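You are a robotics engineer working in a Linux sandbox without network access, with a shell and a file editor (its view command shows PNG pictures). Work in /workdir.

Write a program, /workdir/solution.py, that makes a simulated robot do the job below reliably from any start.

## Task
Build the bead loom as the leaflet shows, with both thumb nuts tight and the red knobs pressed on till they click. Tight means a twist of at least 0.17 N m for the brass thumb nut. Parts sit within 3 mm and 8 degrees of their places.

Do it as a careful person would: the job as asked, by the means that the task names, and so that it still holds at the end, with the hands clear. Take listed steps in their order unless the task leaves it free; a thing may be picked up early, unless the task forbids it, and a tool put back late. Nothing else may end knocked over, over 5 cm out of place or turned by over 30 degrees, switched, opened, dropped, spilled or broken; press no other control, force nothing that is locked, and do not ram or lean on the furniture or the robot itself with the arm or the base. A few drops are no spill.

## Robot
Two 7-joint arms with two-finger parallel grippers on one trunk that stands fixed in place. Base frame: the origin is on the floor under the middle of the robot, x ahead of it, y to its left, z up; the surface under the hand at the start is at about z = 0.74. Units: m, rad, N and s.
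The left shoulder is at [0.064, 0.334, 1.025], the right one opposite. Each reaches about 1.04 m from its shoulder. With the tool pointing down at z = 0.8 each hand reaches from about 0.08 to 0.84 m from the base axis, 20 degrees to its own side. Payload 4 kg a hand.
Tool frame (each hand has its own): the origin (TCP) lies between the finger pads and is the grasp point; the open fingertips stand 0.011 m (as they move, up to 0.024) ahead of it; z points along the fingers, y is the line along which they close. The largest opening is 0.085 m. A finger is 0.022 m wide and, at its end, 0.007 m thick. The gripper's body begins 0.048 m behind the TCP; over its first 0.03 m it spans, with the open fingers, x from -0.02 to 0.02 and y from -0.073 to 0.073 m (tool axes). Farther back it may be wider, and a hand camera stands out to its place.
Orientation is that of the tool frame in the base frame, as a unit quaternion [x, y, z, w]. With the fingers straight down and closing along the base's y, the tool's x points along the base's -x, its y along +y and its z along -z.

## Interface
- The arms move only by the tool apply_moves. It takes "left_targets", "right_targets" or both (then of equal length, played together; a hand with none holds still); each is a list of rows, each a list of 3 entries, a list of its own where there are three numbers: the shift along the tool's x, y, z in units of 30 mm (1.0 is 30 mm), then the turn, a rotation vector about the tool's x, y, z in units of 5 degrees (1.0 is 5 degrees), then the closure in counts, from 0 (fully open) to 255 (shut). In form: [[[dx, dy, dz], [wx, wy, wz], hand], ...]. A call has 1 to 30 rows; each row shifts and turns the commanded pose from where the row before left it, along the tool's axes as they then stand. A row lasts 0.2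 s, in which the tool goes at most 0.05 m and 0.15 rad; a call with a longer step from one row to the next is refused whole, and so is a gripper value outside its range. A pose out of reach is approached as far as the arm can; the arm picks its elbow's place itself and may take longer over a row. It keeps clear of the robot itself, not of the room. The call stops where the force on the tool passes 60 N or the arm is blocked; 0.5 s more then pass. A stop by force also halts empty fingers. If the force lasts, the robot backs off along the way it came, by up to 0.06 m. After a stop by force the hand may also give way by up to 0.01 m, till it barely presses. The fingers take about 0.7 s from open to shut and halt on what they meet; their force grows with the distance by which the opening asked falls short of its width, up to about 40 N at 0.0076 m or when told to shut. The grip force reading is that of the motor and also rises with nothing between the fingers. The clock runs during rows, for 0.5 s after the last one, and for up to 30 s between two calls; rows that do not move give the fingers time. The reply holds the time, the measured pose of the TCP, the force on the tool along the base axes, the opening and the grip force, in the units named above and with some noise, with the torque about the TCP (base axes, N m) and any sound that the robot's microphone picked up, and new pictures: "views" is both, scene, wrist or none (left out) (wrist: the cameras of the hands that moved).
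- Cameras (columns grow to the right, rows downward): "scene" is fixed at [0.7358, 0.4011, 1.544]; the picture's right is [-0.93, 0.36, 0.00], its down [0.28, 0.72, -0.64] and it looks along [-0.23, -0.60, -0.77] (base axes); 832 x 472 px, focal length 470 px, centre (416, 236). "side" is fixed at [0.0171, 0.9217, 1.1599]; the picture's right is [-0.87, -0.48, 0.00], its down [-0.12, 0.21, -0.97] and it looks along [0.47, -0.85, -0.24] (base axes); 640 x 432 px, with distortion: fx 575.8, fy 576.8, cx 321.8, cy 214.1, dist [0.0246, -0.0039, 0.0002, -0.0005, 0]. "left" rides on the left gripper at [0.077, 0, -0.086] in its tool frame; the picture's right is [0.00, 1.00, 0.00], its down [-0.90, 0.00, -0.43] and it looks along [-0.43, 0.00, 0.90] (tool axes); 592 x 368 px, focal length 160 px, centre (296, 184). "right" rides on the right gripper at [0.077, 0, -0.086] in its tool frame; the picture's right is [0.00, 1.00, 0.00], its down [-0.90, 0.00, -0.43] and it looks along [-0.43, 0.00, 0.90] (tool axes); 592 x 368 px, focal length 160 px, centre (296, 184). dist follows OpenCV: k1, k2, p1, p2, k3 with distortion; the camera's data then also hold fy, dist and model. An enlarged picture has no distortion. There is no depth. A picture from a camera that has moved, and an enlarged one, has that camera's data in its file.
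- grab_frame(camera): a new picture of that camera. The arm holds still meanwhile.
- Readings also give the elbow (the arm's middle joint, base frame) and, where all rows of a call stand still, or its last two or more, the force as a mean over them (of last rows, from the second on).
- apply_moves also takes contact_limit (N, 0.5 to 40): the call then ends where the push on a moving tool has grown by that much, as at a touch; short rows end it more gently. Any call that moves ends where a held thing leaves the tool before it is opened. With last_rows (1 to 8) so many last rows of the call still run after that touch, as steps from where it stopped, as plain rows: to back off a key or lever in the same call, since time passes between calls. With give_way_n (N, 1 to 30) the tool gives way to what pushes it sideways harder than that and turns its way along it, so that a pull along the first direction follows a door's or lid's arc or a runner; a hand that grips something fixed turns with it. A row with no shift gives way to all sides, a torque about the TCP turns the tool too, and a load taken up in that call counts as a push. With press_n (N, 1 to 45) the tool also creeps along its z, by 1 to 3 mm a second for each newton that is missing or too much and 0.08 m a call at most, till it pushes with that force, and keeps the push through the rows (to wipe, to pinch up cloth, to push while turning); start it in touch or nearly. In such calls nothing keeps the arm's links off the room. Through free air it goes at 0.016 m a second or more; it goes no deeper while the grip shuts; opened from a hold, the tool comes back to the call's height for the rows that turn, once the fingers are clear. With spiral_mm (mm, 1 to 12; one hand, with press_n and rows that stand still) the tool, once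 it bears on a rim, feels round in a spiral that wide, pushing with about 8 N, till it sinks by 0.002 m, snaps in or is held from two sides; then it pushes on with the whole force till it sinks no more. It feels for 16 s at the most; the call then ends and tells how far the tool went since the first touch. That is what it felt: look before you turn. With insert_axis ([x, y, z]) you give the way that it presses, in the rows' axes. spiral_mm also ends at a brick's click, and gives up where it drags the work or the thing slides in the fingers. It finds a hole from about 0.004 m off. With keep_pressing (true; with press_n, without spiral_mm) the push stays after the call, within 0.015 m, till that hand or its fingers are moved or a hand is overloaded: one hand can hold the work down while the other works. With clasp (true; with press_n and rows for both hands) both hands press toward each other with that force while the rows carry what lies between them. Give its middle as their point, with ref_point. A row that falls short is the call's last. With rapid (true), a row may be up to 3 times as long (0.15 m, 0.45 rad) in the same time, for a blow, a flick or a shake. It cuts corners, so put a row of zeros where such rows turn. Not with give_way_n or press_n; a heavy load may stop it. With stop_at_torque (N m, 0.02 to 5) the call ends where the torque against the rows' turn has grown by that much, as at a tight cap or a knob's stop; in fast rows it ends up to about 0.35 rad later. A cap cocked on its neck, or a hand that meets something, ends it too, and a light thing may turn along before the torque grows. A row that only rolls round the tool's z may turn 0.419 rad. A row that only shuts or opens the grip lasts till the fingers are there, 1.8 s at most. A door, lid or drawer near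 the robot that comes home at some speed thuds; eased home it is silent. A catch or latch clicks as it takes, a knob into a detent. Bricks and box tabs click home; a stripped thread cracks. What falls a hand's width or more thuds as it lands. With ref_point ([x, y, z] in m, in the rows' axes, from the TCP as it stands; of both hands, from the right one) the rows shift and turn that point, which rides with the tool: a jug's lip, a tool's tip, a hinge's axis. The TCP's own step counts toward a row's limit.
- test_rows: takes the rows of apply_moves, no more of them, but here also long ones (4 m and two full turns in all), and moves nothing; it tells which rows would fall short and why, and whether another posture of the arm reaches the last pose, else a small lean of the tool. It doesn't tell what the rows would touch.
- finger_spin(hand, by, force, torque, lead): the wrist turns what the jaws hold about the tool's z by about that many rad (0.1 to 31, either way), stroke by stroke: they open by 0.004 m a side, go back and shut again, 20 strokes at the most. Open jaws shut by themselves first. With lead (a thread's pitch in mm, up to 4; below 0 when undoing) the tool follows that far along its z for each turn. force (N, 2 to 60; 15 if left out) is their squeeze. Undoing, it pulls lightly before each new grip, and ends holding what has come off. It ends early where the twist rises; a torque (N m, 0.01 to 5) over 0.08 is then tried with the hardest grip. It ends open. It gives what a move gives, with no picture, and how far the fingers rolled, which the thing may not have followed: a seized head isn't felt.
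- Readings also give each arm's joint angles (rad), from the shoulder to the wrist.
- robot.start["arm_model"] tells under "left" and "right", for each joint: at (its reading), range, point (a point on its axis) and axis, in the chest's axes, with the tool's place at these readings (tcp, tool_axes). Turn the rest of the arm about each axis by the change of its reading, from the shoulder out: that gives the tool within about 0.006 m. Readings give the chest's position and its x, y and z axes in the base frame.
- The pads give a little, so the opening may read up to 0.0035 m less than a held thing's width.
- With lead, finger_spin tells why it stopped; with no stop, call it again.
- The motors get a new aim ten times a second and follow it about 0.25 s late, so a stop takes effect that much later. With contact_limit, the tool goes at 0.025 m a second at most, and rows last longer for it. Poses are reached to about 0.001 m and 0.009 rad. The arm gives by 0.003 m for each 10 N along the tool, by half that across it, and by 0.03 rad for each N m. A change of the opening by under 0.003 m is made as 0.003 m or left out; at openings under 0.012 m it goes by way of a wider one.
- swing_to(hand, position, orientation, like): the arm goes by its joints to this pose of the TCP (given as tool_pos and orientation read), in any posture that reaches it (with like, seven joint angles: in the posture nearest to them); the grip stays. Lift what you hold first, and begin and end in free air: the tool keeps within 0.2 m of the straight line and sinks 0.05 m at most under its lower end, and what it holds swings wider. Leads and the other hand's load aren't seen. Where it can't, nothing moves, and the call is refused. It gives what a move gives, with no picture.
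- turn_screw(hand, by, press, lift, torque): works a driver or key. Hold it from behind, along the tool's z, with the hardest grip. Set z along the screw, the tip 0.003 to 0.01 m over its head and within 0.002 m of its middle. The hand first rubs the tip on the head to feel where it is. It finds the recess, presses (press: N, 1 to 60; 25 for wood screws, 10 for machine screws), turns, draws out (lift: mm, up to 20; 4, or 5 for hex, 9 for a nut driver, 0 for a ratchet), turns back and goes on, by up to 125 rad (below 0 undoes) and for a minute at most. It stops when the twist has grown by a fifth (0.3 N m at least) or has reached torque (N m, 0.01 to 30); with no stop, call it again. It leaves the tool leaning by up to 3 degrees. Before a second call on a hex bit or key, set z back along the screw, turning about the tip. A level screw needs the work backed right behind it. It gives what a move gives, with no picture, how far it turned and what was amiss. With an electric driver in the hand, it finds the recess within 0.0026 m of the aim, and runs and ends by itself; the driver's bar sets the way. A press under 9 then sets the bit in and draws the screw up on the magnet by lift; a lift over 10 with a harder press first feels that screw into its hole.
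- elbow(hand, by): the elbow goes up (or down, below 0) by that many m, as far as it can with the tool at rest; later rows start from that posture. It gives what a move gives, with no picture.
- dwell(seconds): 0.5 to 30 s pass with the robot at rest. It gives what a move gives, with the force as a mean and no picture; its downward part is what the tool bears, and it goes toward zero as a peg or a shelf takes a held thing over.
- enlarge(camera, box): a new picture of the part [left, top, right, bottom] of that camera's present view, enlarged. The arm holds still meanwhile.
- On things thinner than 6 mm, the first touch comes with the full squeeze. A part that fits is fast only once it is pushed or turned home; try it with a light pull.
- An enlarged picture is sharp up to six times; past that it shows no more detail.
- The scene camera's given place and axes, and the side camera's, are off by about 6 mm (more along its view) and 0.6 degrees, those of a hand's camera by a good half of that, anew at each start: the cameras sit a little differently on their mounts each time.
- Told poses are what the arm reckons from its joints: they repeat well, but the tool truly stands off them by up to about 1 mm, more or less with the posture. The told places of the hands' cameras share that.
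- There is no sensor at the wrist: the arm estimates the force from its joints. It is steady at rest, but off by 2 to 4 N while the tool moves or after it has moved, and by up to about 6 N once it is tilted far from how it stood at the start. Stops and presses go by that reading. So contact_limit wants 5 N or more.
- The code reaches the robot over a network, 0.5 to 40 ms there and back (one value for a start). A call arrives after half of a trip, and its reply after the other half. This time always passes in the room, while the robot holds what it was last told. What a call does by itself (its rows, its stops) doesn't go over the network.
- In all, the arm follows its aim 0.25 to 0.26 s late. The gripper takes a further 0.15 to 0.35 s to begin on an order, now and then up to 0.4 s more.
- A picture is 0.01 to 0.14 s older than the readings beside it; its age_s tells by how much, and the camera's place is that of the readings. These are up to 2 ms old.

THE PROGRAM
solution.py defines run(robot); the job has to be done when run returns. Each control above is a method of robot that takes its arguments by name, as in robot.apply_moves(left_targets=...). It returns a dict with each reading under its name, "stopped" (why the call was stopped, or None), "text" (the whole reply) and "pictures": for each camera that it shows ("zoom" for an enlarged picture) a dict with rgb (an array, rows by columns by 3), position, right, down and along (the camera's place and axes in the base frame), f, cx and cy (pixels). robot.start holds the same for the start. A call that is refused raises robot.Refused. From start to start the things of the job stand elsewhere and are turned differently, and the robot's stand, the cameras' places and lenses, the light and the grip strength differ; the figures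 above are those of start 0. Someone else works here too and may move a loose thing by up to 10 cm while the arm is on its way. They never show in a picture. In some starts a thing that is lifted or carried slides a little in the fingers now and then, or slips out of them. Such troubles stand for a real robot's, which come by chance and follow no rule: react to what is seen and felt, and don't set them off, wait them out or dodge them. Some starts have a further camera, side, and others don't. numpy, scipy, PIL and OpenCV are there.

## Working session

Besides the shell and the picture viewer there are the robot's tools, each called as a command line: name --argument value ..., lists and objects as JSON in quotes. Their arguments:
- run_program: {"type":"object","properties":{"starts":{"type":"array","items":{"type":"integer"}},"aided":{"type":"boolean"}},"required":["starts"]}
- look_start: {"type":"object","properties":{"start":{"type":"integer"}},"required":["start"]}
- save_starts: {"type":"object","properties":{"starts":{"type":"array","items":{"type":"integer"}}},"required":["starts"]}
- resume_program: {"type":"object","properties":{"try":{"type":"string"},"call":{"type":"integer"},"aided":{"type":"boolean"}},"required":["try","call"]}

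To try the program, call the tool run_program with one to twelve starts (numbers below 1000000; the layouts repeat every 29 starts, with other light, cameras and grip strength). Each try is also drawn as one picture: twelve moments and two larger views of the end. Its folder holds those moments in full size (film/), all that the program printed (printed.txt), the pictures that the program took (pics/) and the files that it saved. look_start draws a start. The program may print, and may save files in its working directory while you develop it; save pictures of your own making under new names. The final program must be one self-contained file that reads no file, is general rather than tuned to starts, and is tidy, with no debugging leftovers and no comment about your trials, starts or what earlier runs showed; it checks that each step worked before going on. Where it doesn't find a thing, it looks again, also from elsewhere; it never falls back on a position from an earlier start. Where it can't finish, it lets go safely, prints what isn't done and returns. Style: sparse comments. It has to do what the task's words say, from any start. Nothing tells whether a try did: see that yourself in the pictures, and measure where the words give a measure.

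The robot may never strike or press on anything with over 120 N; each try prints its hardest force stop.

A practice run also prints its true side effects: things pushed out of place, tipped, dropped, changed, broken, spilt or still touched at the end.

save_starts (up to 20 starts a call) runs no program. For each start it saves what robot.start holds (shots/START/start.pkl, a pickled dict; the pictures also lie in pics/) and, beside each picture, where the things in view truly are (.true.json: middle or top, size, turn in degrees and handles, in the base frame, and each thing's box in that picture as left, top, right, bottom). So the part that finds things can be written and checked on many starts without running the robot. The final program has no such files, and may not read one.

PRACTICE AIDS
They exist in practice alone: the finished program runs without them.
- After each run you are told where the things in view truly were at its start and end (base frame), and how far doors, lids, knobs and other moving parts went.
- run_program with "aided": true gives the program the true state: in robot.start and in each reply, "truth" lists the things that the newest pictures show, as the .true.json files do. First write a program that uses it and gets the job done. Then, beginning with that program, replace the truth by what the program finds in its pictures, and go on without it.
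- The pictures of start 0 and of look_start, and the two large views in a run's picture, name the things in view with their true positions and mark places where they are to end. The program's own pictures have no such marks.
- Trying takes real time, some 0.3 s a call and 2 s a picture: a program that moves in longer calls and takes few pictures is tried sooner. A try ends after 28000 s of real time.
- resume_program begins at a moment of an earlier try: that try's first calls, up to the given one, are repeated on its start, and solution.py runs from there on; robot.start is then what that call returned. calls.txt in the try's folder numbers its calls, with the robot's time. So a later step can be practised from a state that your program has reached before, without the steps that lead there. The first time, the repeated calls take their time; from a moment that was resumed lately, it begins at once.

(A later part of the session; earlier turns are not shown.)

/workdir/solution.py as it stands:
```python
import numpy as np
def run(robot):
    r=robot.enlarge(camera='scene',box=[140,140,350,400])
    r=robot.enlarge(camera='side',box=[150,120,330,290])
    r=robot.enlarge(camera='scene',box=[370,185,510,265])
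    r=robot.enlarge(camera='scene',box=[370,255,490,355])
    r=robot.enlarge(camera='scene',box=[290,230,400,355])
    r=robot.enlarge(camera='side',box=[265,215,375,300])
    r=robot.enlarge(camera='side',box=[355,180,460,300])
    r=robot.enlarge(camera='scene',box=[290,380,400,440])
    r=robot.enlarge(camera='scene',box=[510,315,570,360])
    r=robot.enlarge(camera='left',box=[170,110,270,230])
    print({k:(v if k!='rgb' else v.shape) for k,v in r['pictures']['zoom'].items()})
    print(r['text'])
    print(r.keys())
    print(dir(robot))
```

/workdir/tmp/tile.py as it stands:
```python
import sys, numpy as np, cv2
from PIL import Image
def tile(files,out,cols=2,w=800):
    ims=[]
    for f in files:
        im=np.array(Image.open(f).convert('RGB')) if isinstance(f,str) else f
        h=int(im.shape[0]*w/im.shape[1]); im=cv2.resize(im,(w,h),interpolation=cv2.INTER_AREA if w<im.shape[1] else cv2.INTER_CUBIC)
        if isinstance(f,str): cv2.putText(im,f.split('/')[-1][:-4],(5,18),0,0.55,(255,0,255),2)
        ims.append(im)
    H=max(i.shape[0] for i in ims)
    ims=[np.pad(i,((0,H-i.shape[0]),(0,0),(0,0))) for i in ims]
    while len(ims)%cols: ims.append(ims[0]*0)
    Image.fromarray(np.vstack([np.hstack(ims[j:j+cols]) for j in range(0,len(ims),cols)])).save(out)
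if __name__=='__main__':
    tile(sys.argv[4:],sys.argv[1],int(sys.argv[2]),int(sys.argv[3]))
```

View /workdir/tmp/a.png

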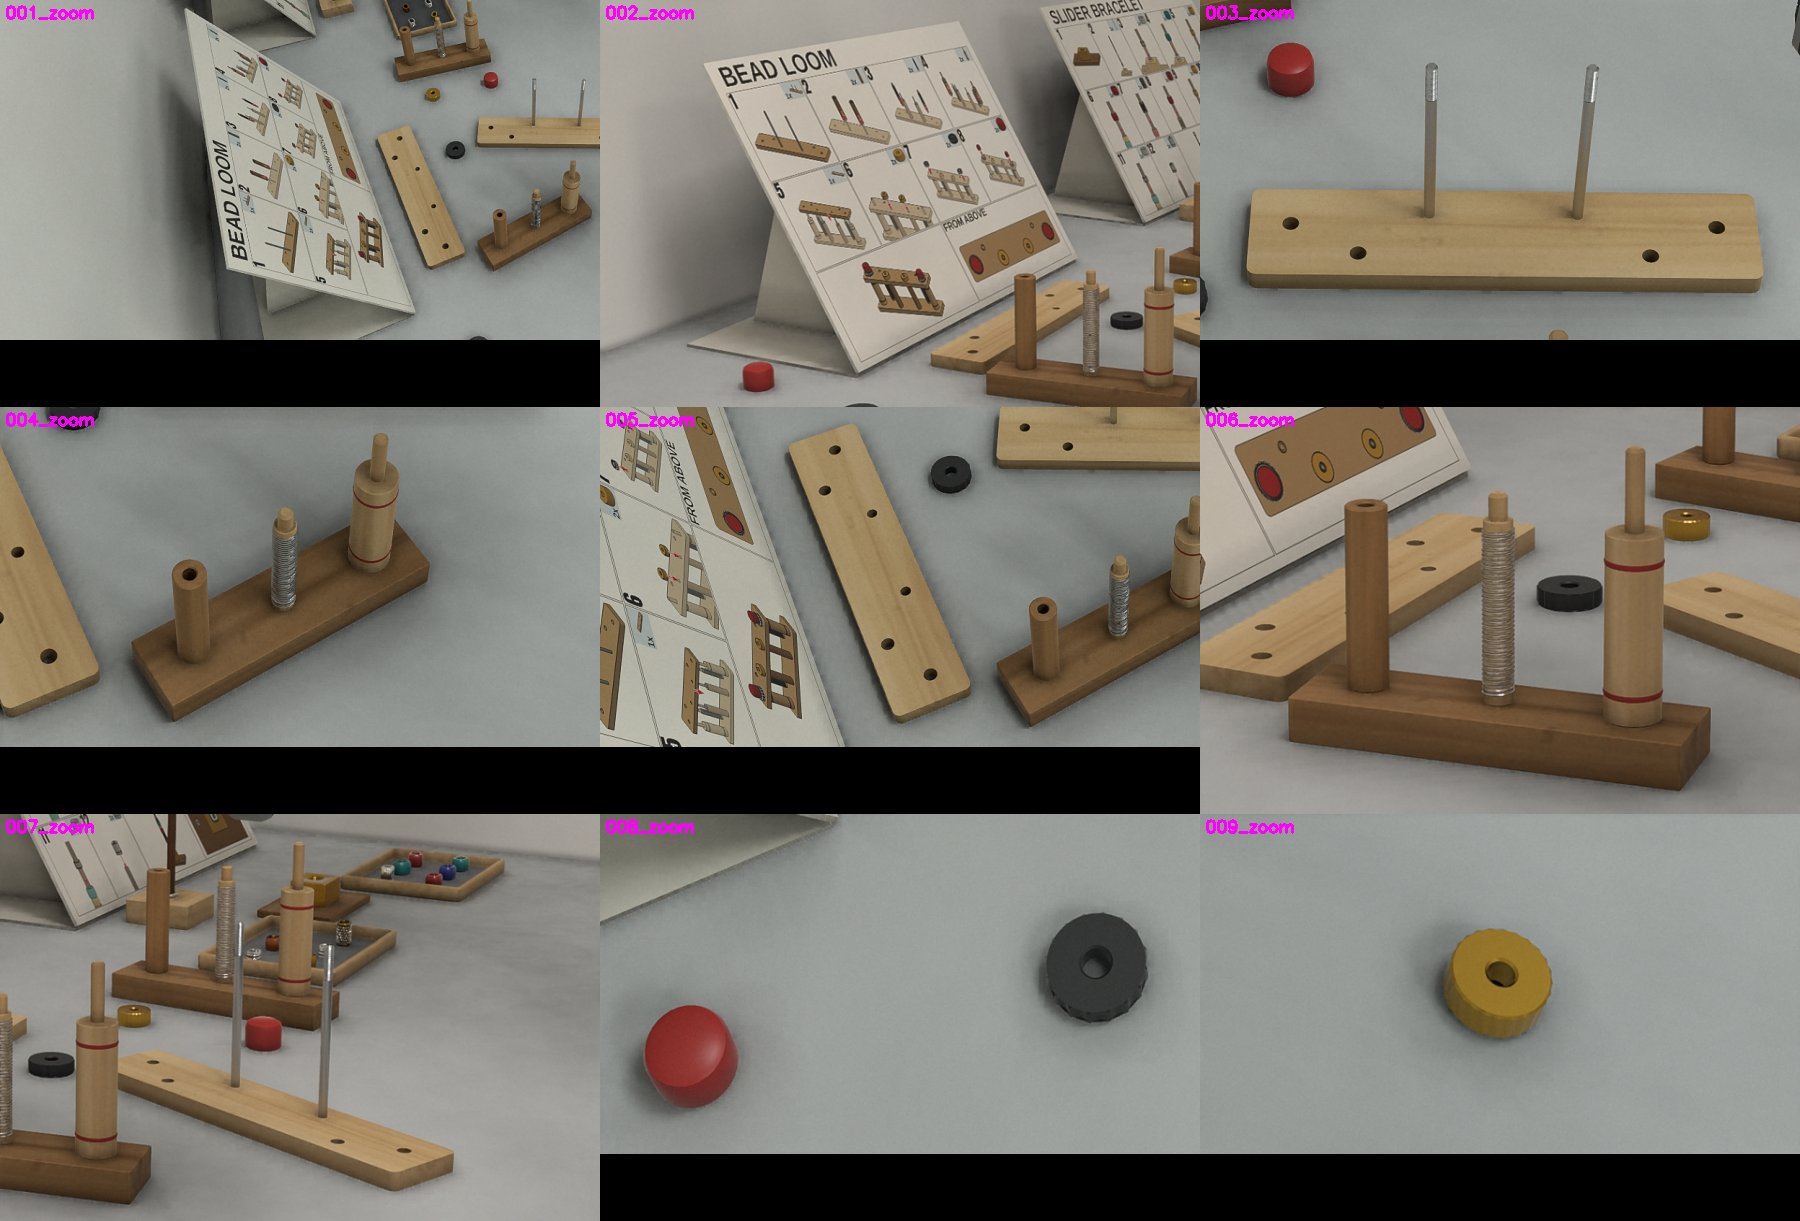

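```bash
cd /workdir; cat > tmp/lay.py <<'E'
import json,glob,numpy as np,cv2,collections
from PIL import Image
def truth(i):
    T={}
    for f in glob.glob(f'/workdir/shots/{i}/pics/*.true.json'):
        for t in json.load(open(f))['things']:
            c=t.get('centre') or t.get('top')
            T[(t['name'],tuple(c))]=t
    return list(T.values())
if __name__=='__main__':
    ims=[];sz=collections.defaultdict(set)
    for i in range(29):
        T=truth(i)
        im=np.full((300,400,3),255,np.uint8)
        P=lambda x,y:(int((0.45-y)*330),int((1.05-x)*330))
        for x in (0.2,0.4,0.6,0.8,1.0): cv2.line(im,P(x,1),P(x,-1),(220,220,220))
        for y in (-0.6,-0.4,-0.2,0,0.2,0.4): cv2.line(im,P(0,y),P(2,y),(220,220,220) if y else (150,150,150))
        for t in T:
            sz[t['name']].add((tuple(t['size']),tuple(t.get('foot_top_z',[]))))
            c=t['centre'];a=np.radians(t['yaw']);s=t['size']
            col={'red roller knob':(255,0,0),'brass thumb nut':(220,180,0),'black ratchet disc':(0,0,0),'bolted loom side':(0,0,255),'plain loom side':(0,160,0),'warp roller':(255,0,255)}.get(t['name'],(130,130,130))
            pts=[P(c[0]+u*s[0]/2*np.cos(a)-v*s[1]/2*np.sin(a),c[1]+u*s[0]/2*np.sin(a)+v*s[1]/2*np.cos(a)) for u,v in((1,1),(1,-1),(-1,-1),(-1,1))]
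            cv2.polylines(im,[np.array(pts)],True,col,1+(s[0]<0.04))
            if 'side' in t['name']:
                cv2.line(im,P(*c[:2]),P(c[0]-0.05*np.sin(a),c[1]+0.05*np.cos(a)),col)
        print(i,[(t['name'][:5],t['centre'][:2],t['yaw']) for t in T if 'loom side' in t['name']], collections.Counter(t['name'][:9] for t in T if t['name'].split()[0] in('red','brass','black','warp')).values())
        cv2.putText(im,str(i),(5,20),0,0.7,(0,0,0),2);cv2.rectangle(im,(0,0),(399,299),(0,0,0))
        ims.append(im)
    ims.append(ims[0]*0)
    Image.fromarray(np.vstack([np.hstack(ims[j:j+5]) for j in range(0,30,5)])).save('tmp/lay.png')
    for k,v in sz.items(): print(k,v)
E
python3 tmp/lay.py
```

```text
0 [('bolte', [0.448, -0.181], -22.0), ('plain', [0.693, -0.151], -87.0)] dict_values([2, 2, 2, 2])
1 [('bolte', [0.572, -0.172], -96.0), ('plain', [0.668, -0.179], -91.0)] dict_values([2, 2, 2, 2])
2 [('bolte', [0.471, 0.075], -171.0), ('plain', [0.635, -0.272], -92.0)] dict_values([2, 2, 2, 2])
3 [('bolte', [0.481, -0.276], 69.0), ('plain', [0.662, -0.283], -88.0)] dict_values([2, 2, 2, 2])
4 [('bolte', [0.495, -0.281], 80.0), ('plain', [0.731, -0.224], -88.0)] dict_values([2, 2, 2, 2])
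5 [('bolte', [0.415, -0.287], -73.0), ('plain', [0.684, -0.272], -82.0)] dict_values([2, 2, 2, 2])
6 [('bolte', [0.565, -0.298], -91.0), ('plain', [0.669, -0.293], -89.0)] dict_values([2, 2, 2, 2])
7 [('bolte', [0.462, -0.214], -51.0), ('plain', [0.673, -0.167], 97.0)] dict_values([2, 2, 2, 2])
8 [('bolte', [0.504, -0.288], -106.0), ('plain', [0.714, -0.293], 96.0)] dict_values([2, 2, 2, 2])
9 [('bolte', [0.504, -0.264], 174.0), ('plain', [0.698, -0.185], 89.0)] dict_values([2, 2, 2, 2])
10 [('bolte', [0.438, -0.179], 163.0), ('plain', [0.682, -0.25], -88.0)] dict_values([2, 2, 2, 2])
11 [('bolte', [0.412, -0.168], -144.0), ('plain', [0.65, -0.203], -95.0)] dict_values([2, 2, 2, 2])
12 [('bolte', [0.563, -0.227], -87.0), ('plain', [0.652, -0.211], 88.0)] dict_values([2, 2, 2, 2])
13 [('bolte', [0.434, -0.179], -33.0), ('plain', [0.66, -0.179], -90.0)] dict_values([2, 2, 2, 2])
14 [('bolte', [0.622, -0.226], -81.0), ('plain', [0.715, -0.232], -90.0)] dict_values([2, 2, 2, 2])
15 [('bolte', [0.472, -0.209], 6.0), ('plain', [0.709, -0.194], -92.0)] dict_values([2, 2, 2, 2])
16 [('bolte', [0.467, -0.136], -107.0), ('plain', [0.611, -0.191], 105.0)] dict_values([2, 2, 2, 2])
17 [('bolte', [0.515, -0.164], -174.0), ('plain', [0.755, -0.164], -86.0)] dict_values([2, 2, 2, 2])
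18 [('bolte', [0.496, -0.16], 127.0), ('plain', [0.703, -0.158], -89.0)] dict_values([2, 2, 2, 2])
19 [('bolte', [0.485, -0.163], -12.0), ('plain', [0.687, -0.118], -91.0)] dict_values([2, 2, 2, 2])
20 [('bolte', [0.469, -0.129], 129.0), ('plain', [0.672, -0.184], -75.0)] dict_values([2, 2, 2, 2])
21 [('bolte', [0.446, -0.177], 149.0), ('plain', [0.661, -0.109], 81.0)] dict_values([2, 2, 2, 2])
22 [('bolte', [0.476, -0.138], -76.0), ('plain', [0.72, -0.172], 97.0)] dict_values([2, 2, 2, 2])
23 [('bolte', [0.448, -0.215], -74.0), ('plain', [0.725, -0.202], -88.0)] dict_values([2, 2, 2, 2])
24 [('bolte', [0.39, -0.428], 100.0), ('plain', [0.682, -0.18], 95.0)] dict_values([2, 2, 2, 2])
25 [('bolte', [0.482, -0.257], -16.0), ('plain', [0.701, -0.325], -97.0)] dict_values([2, 2, 2, 2])
26 [('bolte', [0.628, -0.175], -88.0), ('plain', [0.718, -0.172], -86.0)] dict_values([2, 2, 2, 2])
27 [('bolte', [0.431, -0.107], -11.0), ('plain', [0.694, -0.184], 78.0)] dict_values([2, 2, 2, 2])
28 [('bolte', [0.59, -0.138], 106.0), ('plain', [0.773, -0.11], 95.0)] dict_values([2, 2, 2, 2])
bolted loom side {((0.26, 0.056, 0.122), (0.74, 0.862))}
plain loom side {((0.26, 0.056, 0.012), (0.74, 0.752))}
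oak spacer tube {((0.018, 0.018, 0.08), (0.76, 0.84))}
spring comb {((0.014, 0.014, 0.101), (0.749, 0.85))}
warp roller {((0.024, 0.024, 0.125), (0.749, 0.874))}
black ratchet disc {((0.032, 0.032, 0.009), (0.74, 0.749))}
brass thumb nut {((0.025, 0.025, 0.011), (0.74, 0.751))}
red roller knob {((0.026, 0.026, 0.02), (0.74, 0.76))}
oak parts rack {((0.046, 0.17, 0.036), (0.74, 0.776))}
gold barrel bead {((0.016, 0.012, 0.011), (0.744, 0.755))}
long divider {((0.235, 0.004, 0.03), (0.745, 0.775))}
teal cord reel {((0.045, 0.045, 0.034), (0.74, 0.774))}
silver ribbed spacer {((0.015, 0.011, 0.009), (0.744, 0.753))}
crystal barrel {((0.015, 0.011, 0.02), (0.744, 0.764))}
white pot lid {((0.047, 0.047, 0.011), (0.74, 0.751))}
short divider {((0.119, 0.004, 0.03), (0.745, 0.775))}
```

View /workdir/tmp/lay.png

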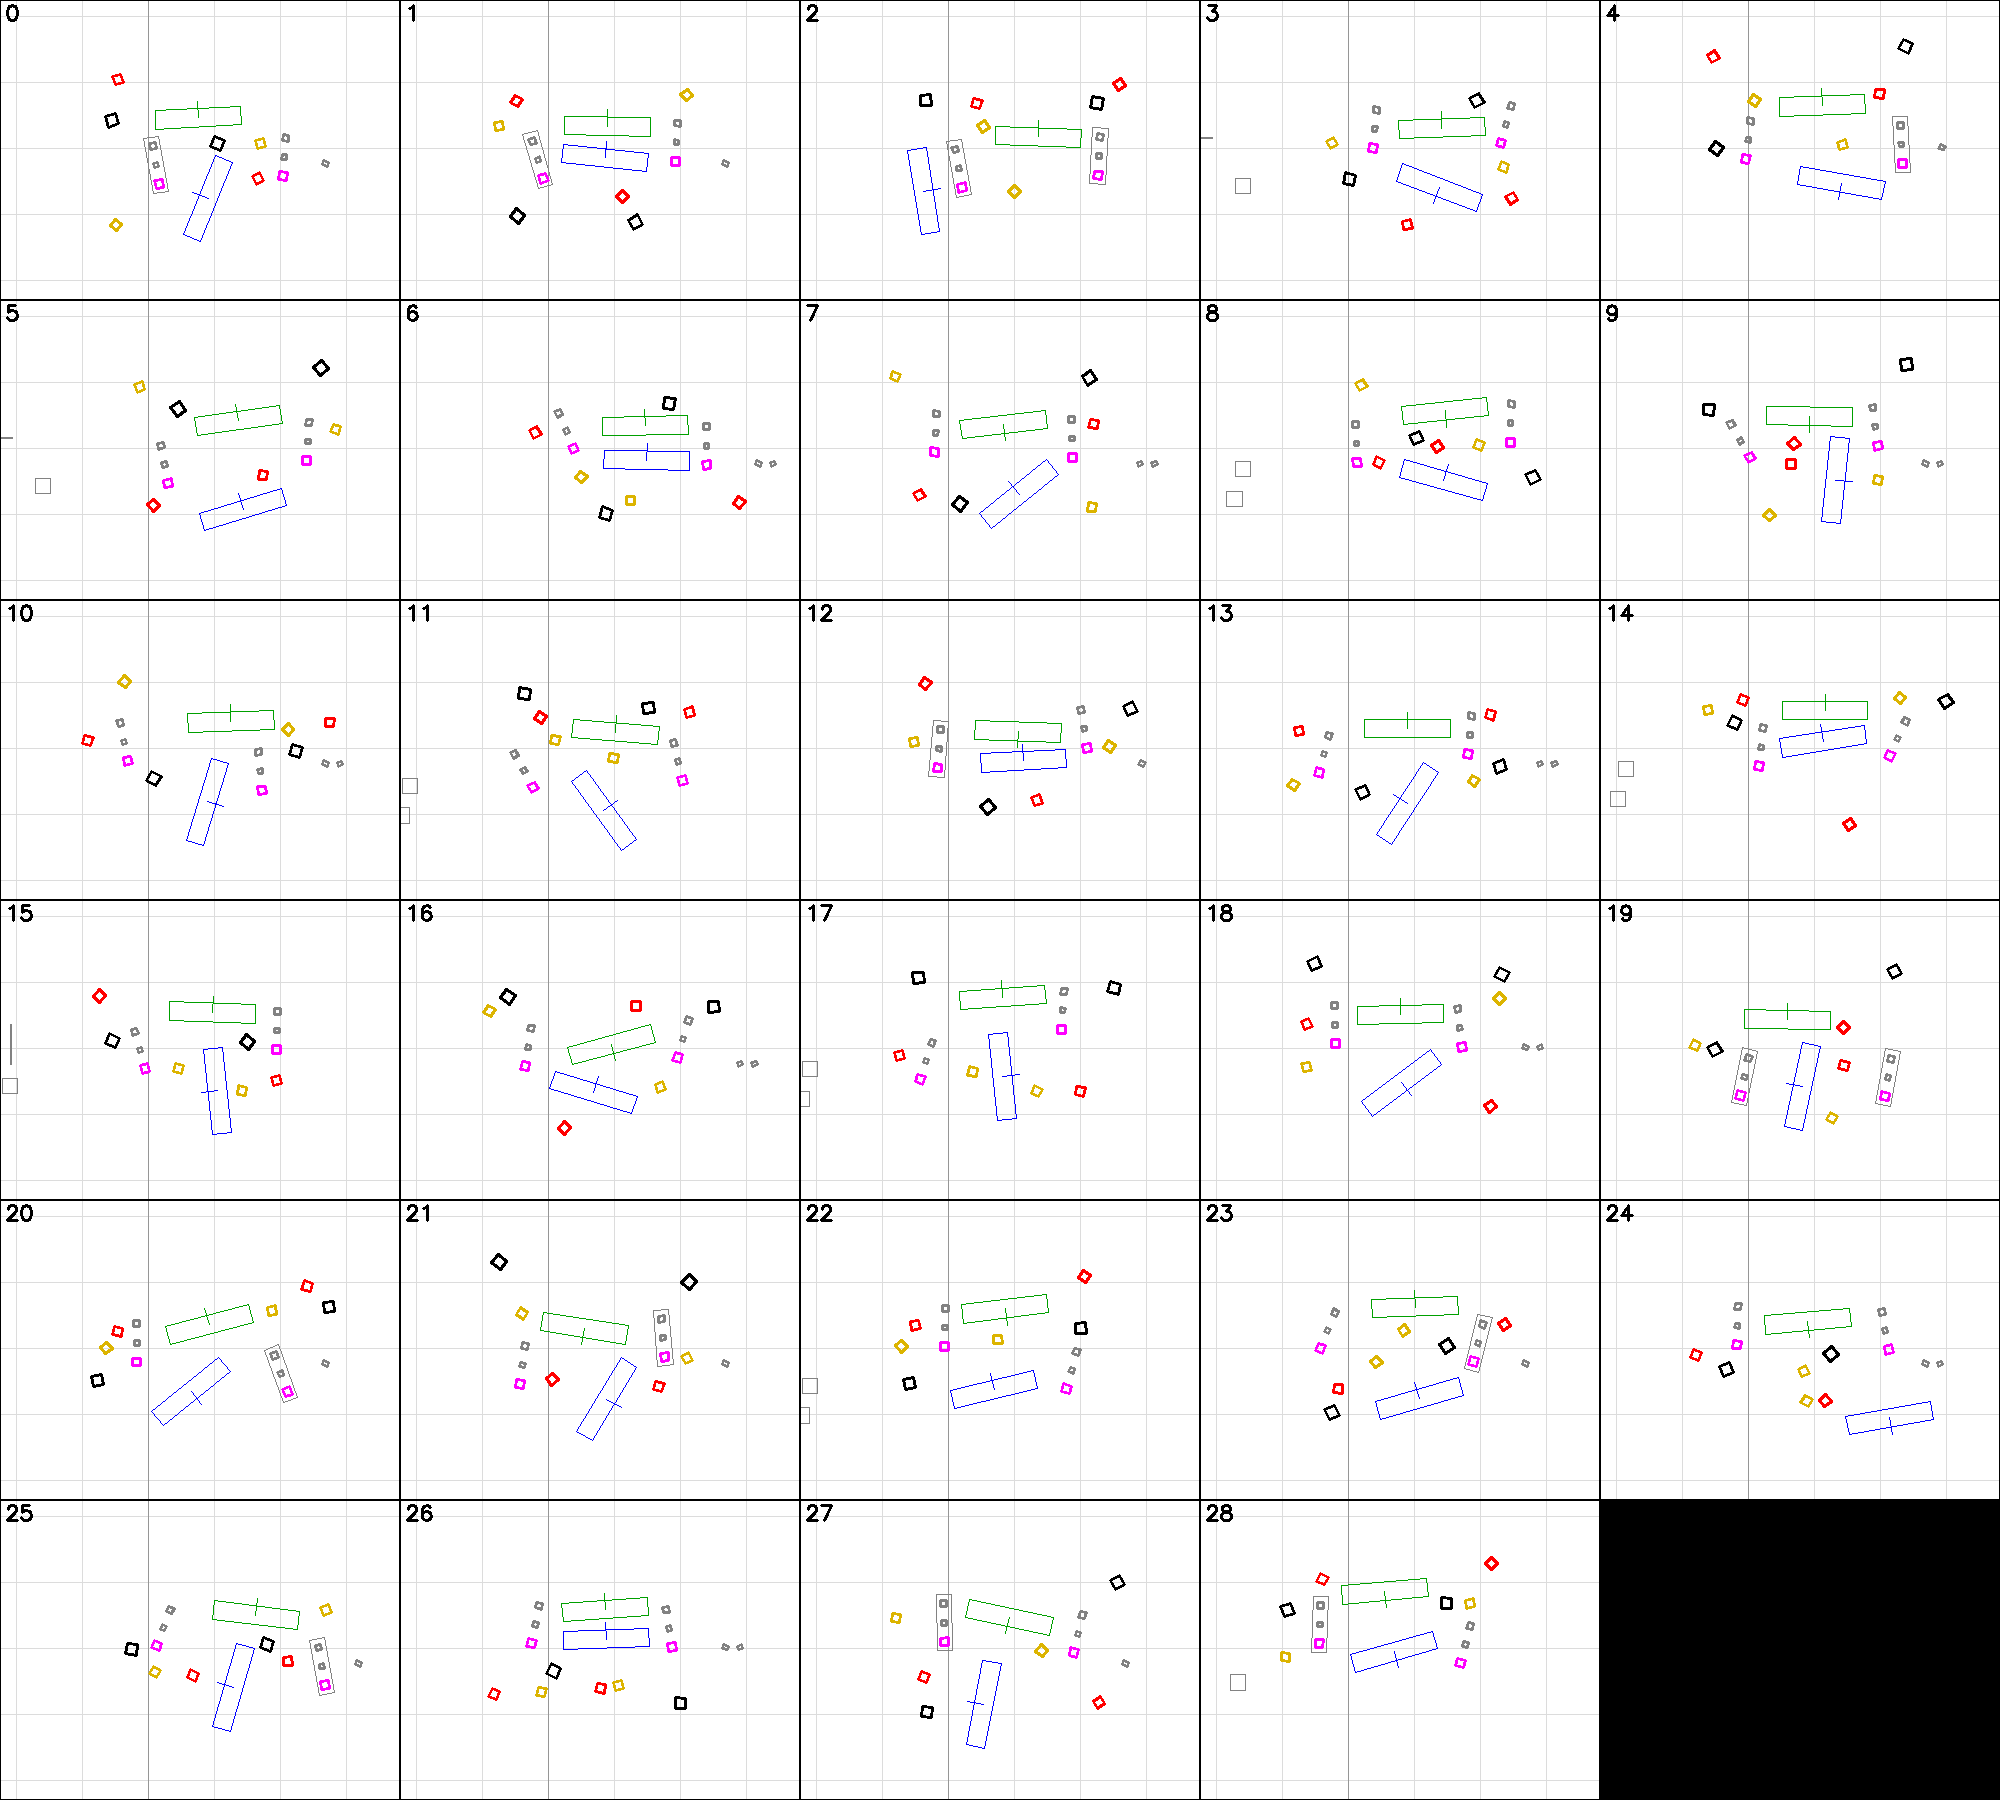

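```bash
cd /workdir; mkdir -p dev; cat > dev/lib0.py <<'E'
import numpy as np, pickle, cv2
from scipy.spatial.transform import Rotation as Rot
def down(yaw=0.0,pitch=0.0):
    return Rot.from_euler('z',yaw).as_matrix()@Rot.from_euler('y',-pitch).as_matrix()@np.diag([-1.,1,-1])
class Arm:
    def __init__(s,robot,side):
        s.robot,s.side=robot,side; s.grip=0; s.take(robot.start)
    def take(s,r):
        s.r=r;k=s.side
        s.p=np.array(r[k+'_tool_pos']);s.R=Rot.from_quat(r[k+'_orientation']).as_matrix()
        s.F=np.array(r[k+'_wrist_force']);s.w=r[k+'_grip_width'];s.q=np.array(r[k+'_joint angles']);s.T=np.array(r[k+'_ft_torque']);s.ff=r[k+'_finger_force']
        return r
    def rows(s,way,step=0.045,turn=0.14):
        p,R=s.p,s.R;out=[]
        for p1,R1 in way:
            p1=np.array(p1,float);R1=R if R1 is None else R1
            w=Rot.from_matrix(R.T@R1).as_rotvec()
            n=max(1,int(np.ceil(max(np.linalg.norm(p1-p)/step,np.linalg.norm(w)/turn))))
            for i in range(n):
                Ri=R@Rot.from_rotvec(w*i/n).as_matrix()
                out.append([(Ri.T@(p1-p)/n/0.03).tolist(),(np.degrees(w/n)/5).tolist(),s.grip])
            p,R=p1,R1
        return out
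    def play(s,rows,**kw):
        for i in range(0,len(rows),30):
            r=s.take(s.robot.apply_moves(**{s.side+'_targets':rows[i:i+30]},**kw))
            if r['stopped']: print('STOP',r['stopped']);break
        return r
    def go(s,p,R=None,step=0.045,**kw):
        r=s.play(s.rows([(p,R)],step),**kw)
        return r
    def hand(s,g,n=1):
        s.grip=g; return s.play([[[0,0,0],[0,0,0],g]]*n)
    def show(s,tag=''):
        print(tag,'t',s.r['time'],'p',s.p,'rot',np.degrees(Rot.from_matrix(s.R@np.diag([-1.,1,-1])).as_euler('ZYX')).round(2),'F',s.F,'T',s.T,'w',s.w,s.ff,'q',s.q)
def proj(c,P):
    d=np.asarray(P)-c['position'];z=d@c['along']
    return np.stack([c['cx']+c['f']*(d@c['right'])/z,c['cy']+c['f']*(d@c['down'])/z],-1)
def zoom(robot,cam,c,P,k):
    u,v=proj(c,P);h,w=c['rgb'].shape[:2]
    return robot.enlarge(camera=cam,box=[u-w/k/2,v-h/k/2,u+w/k/2,v+h/k/2])['pictures']['zoom']
E
cat dev/lib0.py > solution.py; cat >> solution.py <<'E'
def run(robot):
    L=Arm(robot,'left');A=Arm(robot,'right')
    print(robot.test_rows(left_targets=L.rows([([0.4,0.5,1.05],None)])))
    L.go([0.4,0.5,1.05]);L.show()
    r=A.go([0.58,-0.15,1.0],down(0,0.5),views='both');A.show()
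    print(r['text'])
    c=r['pictures']['right']
    robot.enlarge(camera='right',box=[150,60,440,240])
    r=A.go([0.68,-0.15,1.08],down(0,0.3),views='both');A.show()
    c=r['pictures']['right']
    for y in (-0.06,-0.24):
        zoom(robot,'right',c,[0.83,y,0.93],2.3)
        zoom(robot,'right',c,[0.79,y,0.83],3)
    for p in ([0.9,-0.47,0.75],[0.88,0.1,0.75],[0.85,0.15,0.75],[0.8,0.1,0.75],[0.6,0.2,0.75],[0.33,-0.3,0.75],[0.3,-0.2,1.0]):
        print(p,robot.test_rows(right_targets=A.rows([(p,down())],1,1))['text'])
    for a in (-3,-2,-1,1,2,3):
        print(a,robot.test_rows(right_targets=A.rows([([0.5,-0.2,0.9],down(a))],1,0.3))['text'])
E
```

```text
(no output)
```

run_program --starts '[0]' --aided true

```text
start 0: the program ran to its end; ended at 9 s after 22 calls; force stops 0; side effects: none; picture: runs/004_start0/film.png
truly, at the start (base frame, m): bolted loom side middle [0.448, -0.181, 0.801], turned -22.0 degrees; plain loom side middle [0.693, -0.151, 0.746], turned -87.0 degrees; oak spacer tube middle [0.607, -0.013, 0.8], turned -80.0 degrees; spring comb middle [0.55, -0.023, 0.8], turned -80.0 degrees; warp roller middle [0.493, -0.033, 0.812], turned -80.0 degrees; black ratchet disc middle [0.685, 0.111, 0.744], turned -73.0 degrees; oak spacer tube middle [0.632, -0.416, 0.8], turned -94.0 degrees; spring comb middle [0.574, -0.412, 0.8], turned -94.0 degrees; warp roller middle [0.516, -0.408, 0.812], turned -94.0 degrees; black ratchet disc middle [0.615, -0.209, 0.744], turned -19.0 degrees; brass thumb nut middle [0.368, 0.098, 0.745], turned 139.0 degrees; red roller knob middle [0.809, 0.093, 0.75], turned 109.0 degrees; brass thumb nut middle [0.615, -0.34, 0.745], turned 101.0 degrees; red roller knob middle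 [0.509, -0.332, 0.75], turned -153.0 degrees; oak parts rack middle [0.55, -0.023, 0.758], turned -80.0 degrees; gold barrel bead middle [0.554, -0.536, 0.749], turned -110.0 degrees
truly, at the end (base frame, m): bolted loom side middle [0.448, -0.181, 0.801], turned -22.0 degrees; plain loom side middle [0.693, -0.151, 0.746], turned -87.0 degrees; oak spacer tube middle [0.607, -0.013, 0.8], turned -80.0 degrees; spring comb middle [0.55, -0.023, 0.8], turned -80.0 degrees; warp roller middle [0.493, -0.033, 0.812], turned -80.0 degrees; black ratchet disc middle [0.685, 0.111, 0.744], turned -73.0 degrees; oak spacer tube middle [0.632, -0.416, 0.8], turned -94.0 degrees; spring comb middle [0.574, -0.412, 0.8], turned -94.0 degrees; warp roller middle [0.516, -0.408, 0.812], turned -94.0 degrees; black ratchet disc middle [0.615, -0.209, 0.744], turned -19.0 degrees; brass thumb nut middle [0.368, 0.098, 0.745], turned 139.0 degrees; red roller knob middle [0.809, 0.093, 0.75], turned 109.0 degrees; brass thumb nut middle [0.615, -0.34, 0.745], turned 101.0 degrees; red roller knob middle [0.509, -0.332, 0.75], turned -153.0 degrees; white pot lid middle [0.397, 0.445, 0.745], turned -90.0 degrees; loom leaflet middle [0.855, -0.169, 0.873], turned -87.0 degrees
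_finger_force: 0.0
left_joint angles: [-1.372, 0.518, -1.412, 1.618, 0.517, 1.452, 3.058]
left_elbow: [0.09, 0.531, 1.393]
right_tool_pos: [0.5803, -0.1494, 0.9999]
right_orientation: [0.0, 0.969, -0.001, 0.246]
right_wrist_force: [1.3, -1.5, 0.2]
right_ft_torque: [0.31, 0.16, 0.26]
right_grip_width: 0.0852
right_finger_force: 0.0
right_joint angles: [1.211, 0.504, 1.127, 1.761, -0.527, 0.698, -3.063]
right_elbow: [0.142, -0.138, 1.3908]
right joints allow a turn about the tool's z of: [0.524, -6.283]
chest position: [0.0, -0.0, 1.0247]
chest axes: [[1.0, 0.0, 0.0], [0.0, 1.0, 0.0], [0.0, 0.0, 1.0]]
 t 8.9 p [ 0.6791 -0.1502  1.0808] rot [ -0.12 -17.25   0.02] F [-0.1 -1.1  0.1] T [ 0.23 -0.12  0.21] w 0.0852 0.0 q [ 0.771  0.763  1.131  0.956 -0.71   1.447 -3.065]
[0.9, -0.47, 0.75] right hand would fall short: row 1 (row 1: joint 7 at its end (1 is at the shoulder); short by 0.202 m and 0.122 rad; no clear posture reaches the last pose from here)
[0.88, 0.1, 0.75] right hand would fall short: row 1 (row 1: joint 7 at its end (1 is at the shoulder); short by 0.368 m and 0.244 rad; no clear posture reaches the last pose from here)
[0.85, 0.15, 0.75] right hand would fall short: row 1 (row 1: joint 7 at its end (1 is at the shoulder); short by 0.388 m and 0.244 rad; no clear posture reaches the last pose from here)
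[0.8, 0.1, 0.75] right hand would fall short: row 1 (row 1: joint 7 at its end (1 is at the shoulder); short by 0.324 m and 0.244 rad; no clear posture reaches the last pose from here)
[0.6, 0.2, 0.75] right hand would fall short: row 1 (row 1: joint 7 at its end (1 is at the shoulder); short by 0.32 m and 0.192 rad; no clear posture reaches the last pose from here; it does with the tool turned by [0.192, -0.192, 0.0] rad about the base axes)
[0.33, -0.3, 0.75] every row is in reach
[0.3, -0.2, 1.0] every row is in reach
-3 right hand would fall short: row 1, 2, 3, 4, 5, 6, 7, 8, 9, 10 (row 1: joint 7 at its end (1 is at the shoulder); short by 0.004 m and 0.052 rad; another posture of the arm reaches the last pose)
-2 right hand would fall short: row 2, 3, 4, 5, 6, 7 (row 2: joint 7 at its end (1 is at the shoulder); short by 0.036 m and 0.279 rad; another posture of the arm reaches the last pose)
-1 right hand would fall short: row 2, 3, 4 (row 2: joint 6, 7 at its end (1 is at the shoulder); short by 0.006 m and 0.035 rad; another posture of the arm reaches the last pose)
1 every row is in reach
2 every row is in reach
3 every row is in reach
```

```bash
cd /workdir; head -c 1200 runs/004_start0/printed.txt; ls runs/004_start0/pics/*.png; python3 tmp/tile.py tmp/a.png 2 900 runs/004_start0/pics/*_zoom.png runs/004_start0/pics/003_right.png
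```

```text
{'stopped': None, 'text': 'every row is in reach', 'every row is in reach': '', 'truth': [{'name': 'bolted loom side', 'centre': [0.448, -0.181, 0.801], 'size': [0.26, 0.056, 0.122], 'yaw': -22.0, 'tilt': 0, 'foot_top_z': [0.74, 0.862]}, {'name': 'plain loom side', 'centre': [0.693, -0.151, 0.746], 'size': [0.26, 0.056, 0.012], 'yaw': -87.0, 'tilt': 0, 'foot_top_z': [0.74, 0.752]}, {'name': 'oak spacer tube', 'centre': [0.607, -0.013, 0.8], 'size': [0.018, 0.018, 0.08], 'yaw': -80.0, 'tilt': 0, 'foot_top_z': [0.76, 0.84]}, {'name': 'spring comb', 'centre': [0.55, -0.023, 0.8], 'size': [0.014, 0.014, 0.101], 'yaw': -80.0, 'tilt': 0, 'foot_top_z': [0.749, 0.85]}, {'name': 'warp roller', 'centre': [0.493, -0.033, 0.812], 'size': [0.024, 0.024, 0.125], 'yaw': -80.0, 'tilt': 0, 'foot_top_z': [0.749, 0.874]}, {'name': 'black ratchet disc', 'centre': [0.685, 0.111, 0.744], 'size': [0.032, 0.032, 0.009], 'yaw': -73.0, 'tilt': 0, 'foot_top_z': [0.74, 0.749]}, {'name': 'oak spacer tube', 'centre': [0.632, -0.416, 0.8], 'size': [0.018, 0.018, 0.08], 'yaw': -94.0, 'tilt': 0, 'foot_top_z': [0.76, 0.84]}, {'name': 'spring comb', 'centre': [0.574, -0.412, 0.8], 'size': [0.014, 0.014, 0.101], 'yawruns/004_start0/pics/000_left.png
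runs/004_start0/pics/000_right.png
runs/004_start0/pics/000_scene.png
runs/004_start0/pics/000_side.png
runs/004_start0/pics/003_right.png
runs/004_start0/pics/003_scene.png
runs/004_start0/pics/004_zoom.png
runs/004_start0/pics/005_right.png
runs/004_start0/pics/005_scene.png
runs/004_start0/pics/006_zoom.png
runs/004_start0/pics/007_zoom.png
runs/004_start0/pics/008_zoom.png
runs/004_start0/pics/009_zoom.png
```

View /workdir/tmp/a.png

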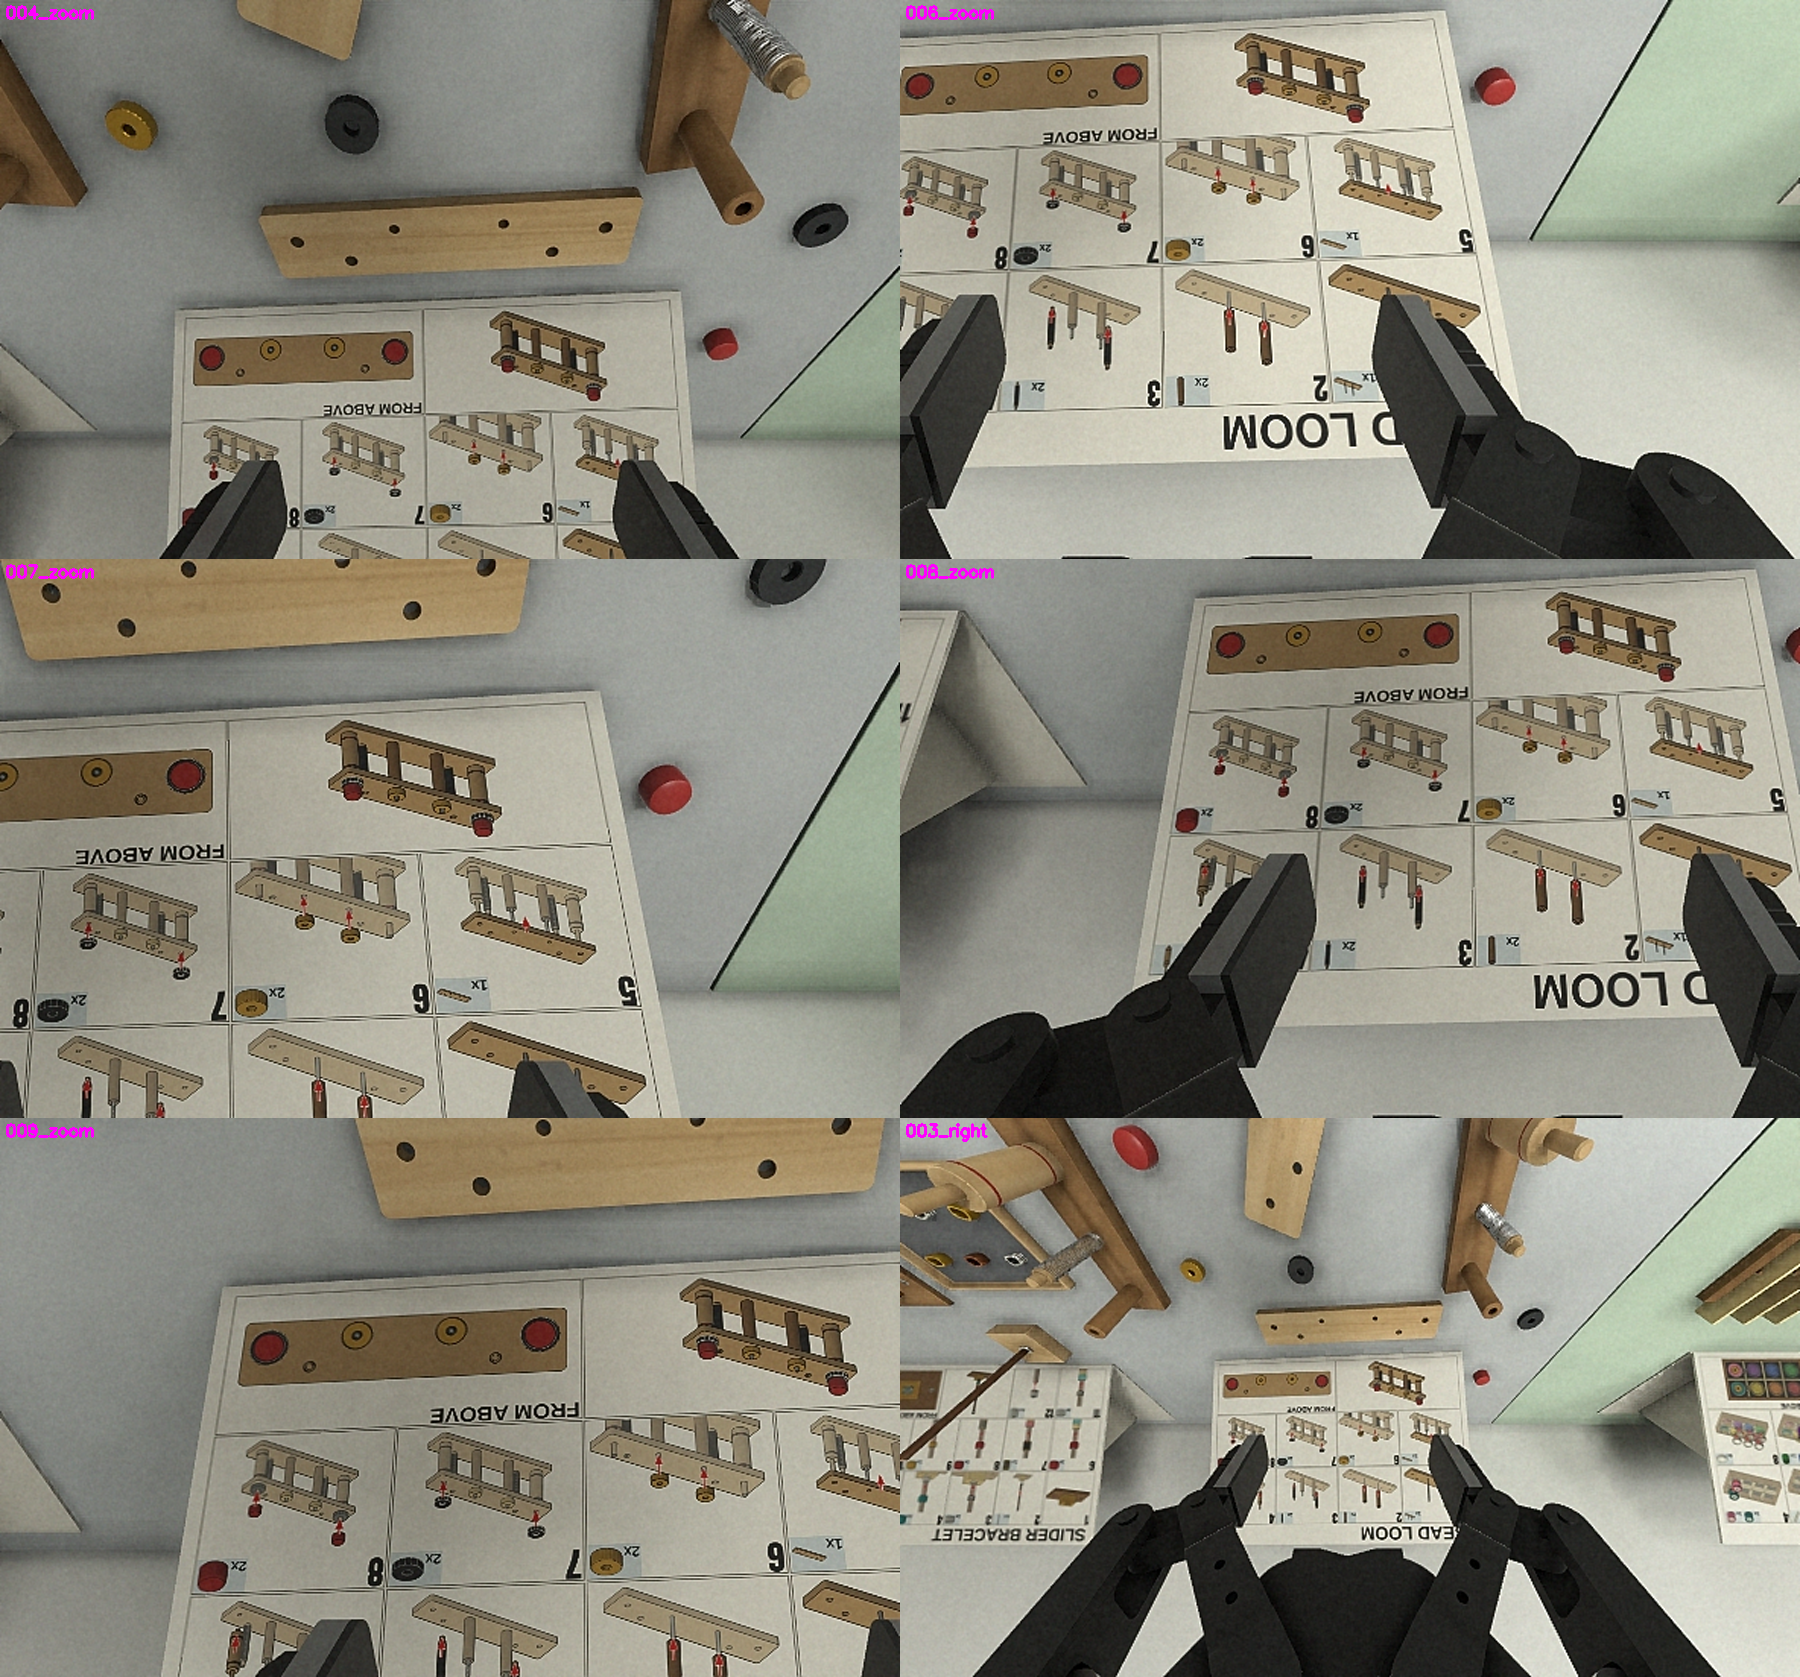

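```bash
cd /workdir
cat > dev/lib0.py <<'E'
import numpy as np, pickle, cv2, time
from scipy.spatial.transform import Rotation as Rot
np.set_printoptions(suppress=True,linewidth=200,precision=4)
def att(head,lean=0.0):
    # head: azimuth of the tool's x (camera side); lean>0 swings the fingers toward the camera side
    return Rot.from_euler('z',head).as_matrix()@Rot.from_euler('y',-lean).as_matrix()@np.diag([1.,-1,-1])
class Arm:
    def __init__(s,robot,side):
        s.robot,s.side=robot,side; s.grip=0; s.take(robot.start)
        s.head=np.arctan2(s.R[1,0],s.R[0,0]); s.lean=np.arcsin(s.R[2,0])
        sh=np.array([0.06,0.33 if side=='left' else -0.33]);az=np.arctan2(*(s.p[:2]-sh)[::-1])
        want=az+(s.q[6] if side=='right' else -s.q[6])
        s.head+=2*np.pi*np.round((want-s.head)/2/np.pi)
    def take(s,r):
        s.r=r;k=s.side
        s.p=np.array(r[k+'_tool_pos']);s.R=Rot.from_quat(r[k+'_orientation']).as_matrix()
        s.F=np.array(r[k+'_wrist_force']);s.w=r[k+'_grip_width'];s.q=np.array(r[k+'_joint angles']);s.T=np.array(r[k+'_ft_torque']);s.ff=r[k+'_finger_force']
        return r
    def rows(s,way):
        p,R=s.p,s.R;out=[]
        for p1,R1 in way:
            out.append([(R.T@(p1-p)/0.03).tolist(),(np.degrees(Rot.from_matrix(R.T@R1).as_rotvec())/5).tolist(),s.grip])
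            p,R=p1,R1
        return out
    def play(s,rows,**kw):
        for i in range(0,len(rows),30):
            r=s.take(s.robot.apply_moves(**{s.side+'_targets':rows[i:i+30]},**kw))
            if r['stopped']: print('STOP',r['stopped']);break
        return r
    def go(s,p,head=None,lean=None,step=0.04,**kw):
        p=np.array(p,float);head=s.head if head is None else head;lean=s.lean if lean is None else lean
        n=max(1,int(np.ceil(max(np.linalg.norm(p-s.p)/step,np.hypot(head-s.head,lean-s.lean)/0.125))))
        way=[(s.p+(p-s.p)*t,att(s.head+(head-s.head)*t,s.lean+(lean-s.lean)*t)) for t in np.arange(1,n+1)/n]
        s.head,s.lean=head,lean;s.goal=p
        return s.play(s.rows(way),**kw)
    def hand(s,g,n=1,**kw):
        s.grip=g; return s.play([[[0,0,0],[0,0,0],g]]*n,**kw)
    def show(s,tag=''):
        print(tag,'t',s.r['time'],'p',s.p,'err',((s.p-s.goal)*1000).round(1),'rot',(1000*Rot.from_matrix(s.R@att(s.head,s.lean).T).as_rotvec()).round(0),'F',s.F,'T',s.T,'w',s.w,s.ff)
    def said(s):
        print('  >>',[l for l in s.r['text'].split('\n') if not l.startswith(('left','right_','chest','time'))])
def proj(c,P):
    d=np.asarray(P)-c['position'];z=d@c['along']
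    return np.stack([c['cx']+c['f']*(d@c['right'])/z,c['cy']+c['f']*(d@c['down'])/z],-1)
def zoom(robot,cam,c,P,k):
    u,v=proj(c,P);h,w=c['rgb'].shape[:2]
    return robot.enlarge(camera=cam,box=[u-w/k/2,v-h/k/2,u+w/k/2,v+h/k/2])['pictures']['zoom']
E
cat dev/lib0.py > solution.py; cat >> solution.py <<'E'
def run(robot):
    L=Arm(robot,'left');A=Arm(robot,'right')
    print(L.head,A.head)
    t0=time.time()
    L.go([0.4,0.4,1.1],1.0);L.show();print(L.q)
    D=[]
    c0=np.array([0.448,-0.181,0.752]);a=np.radians(-22);ex=np.array([np.cos(a),np.sin(a),0]);ey=np.array([-ex[1],ex[0],0])
    for head in (-1.95,-0.38,1.19):
        r=A.go(c0+[0,0,0.15]-0.03*att(head)[:,0],head);A.show();print(A.q,r['right_elbow'])
        r=A.hand(0,2);A.show('still')
        r=A.go(A.goal);A.show('again')
        r=A.go(A.goal);A.show('again')
        r=A.hand(0,2,views='wrist');A.show('still')
        c=r['pictures']['right']
        Z=[zoom(robot,'right',c,c0+x*ex+y*ey+[0,0,z],5) for x,y,z in ((-0.1,0.0,0),(0.1,0,0),(-0.037,-0.012,0.11),(0.037,-0.012,0.11))]
        D.append((A.p,A.R,A.q,c,Z))
        print(c['position'],[(z['position'],z['f'],z['cx'],z['cy']) for z in Z[:2]])
        if head!=-0.38: zoom(robot,'side',robot.start['pictures']['side'],A.p+[0,0,0.1],2.5)
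    print(time.time()-t0)
    A.go([0.35,0.0,0.9],0.5);
    S=[]
    S.append((A.p,A.R,zoom(robot,'side',robot.start['pictures']['side'],A.p+[0,0,0.12],2.0)))
    A.go([0.35,0.0,0.9],0.5-np.pi/2);
    for g in (0,60,120,160,200,255):
        A.hand(g,2);A.show(str(g))
        S.append((A.p,A.R,zoom(robot,'side',robot.start['pictures']['side'],A.p+[0,0,0.04],4)))
    A.hand(0,2)
    for i in range(3):
        A.play([[[0.01,0,0],[0,0,0],0]]);A.show('0.3mm')
    for i in range(3):
        A.play([[[-0.01,0,0],[0,0,0],0]]);A.show('-0.3mm')
    pickle.dump((D,S),open('d1.pkl','wb'))
E
```

```text
(no output)
```

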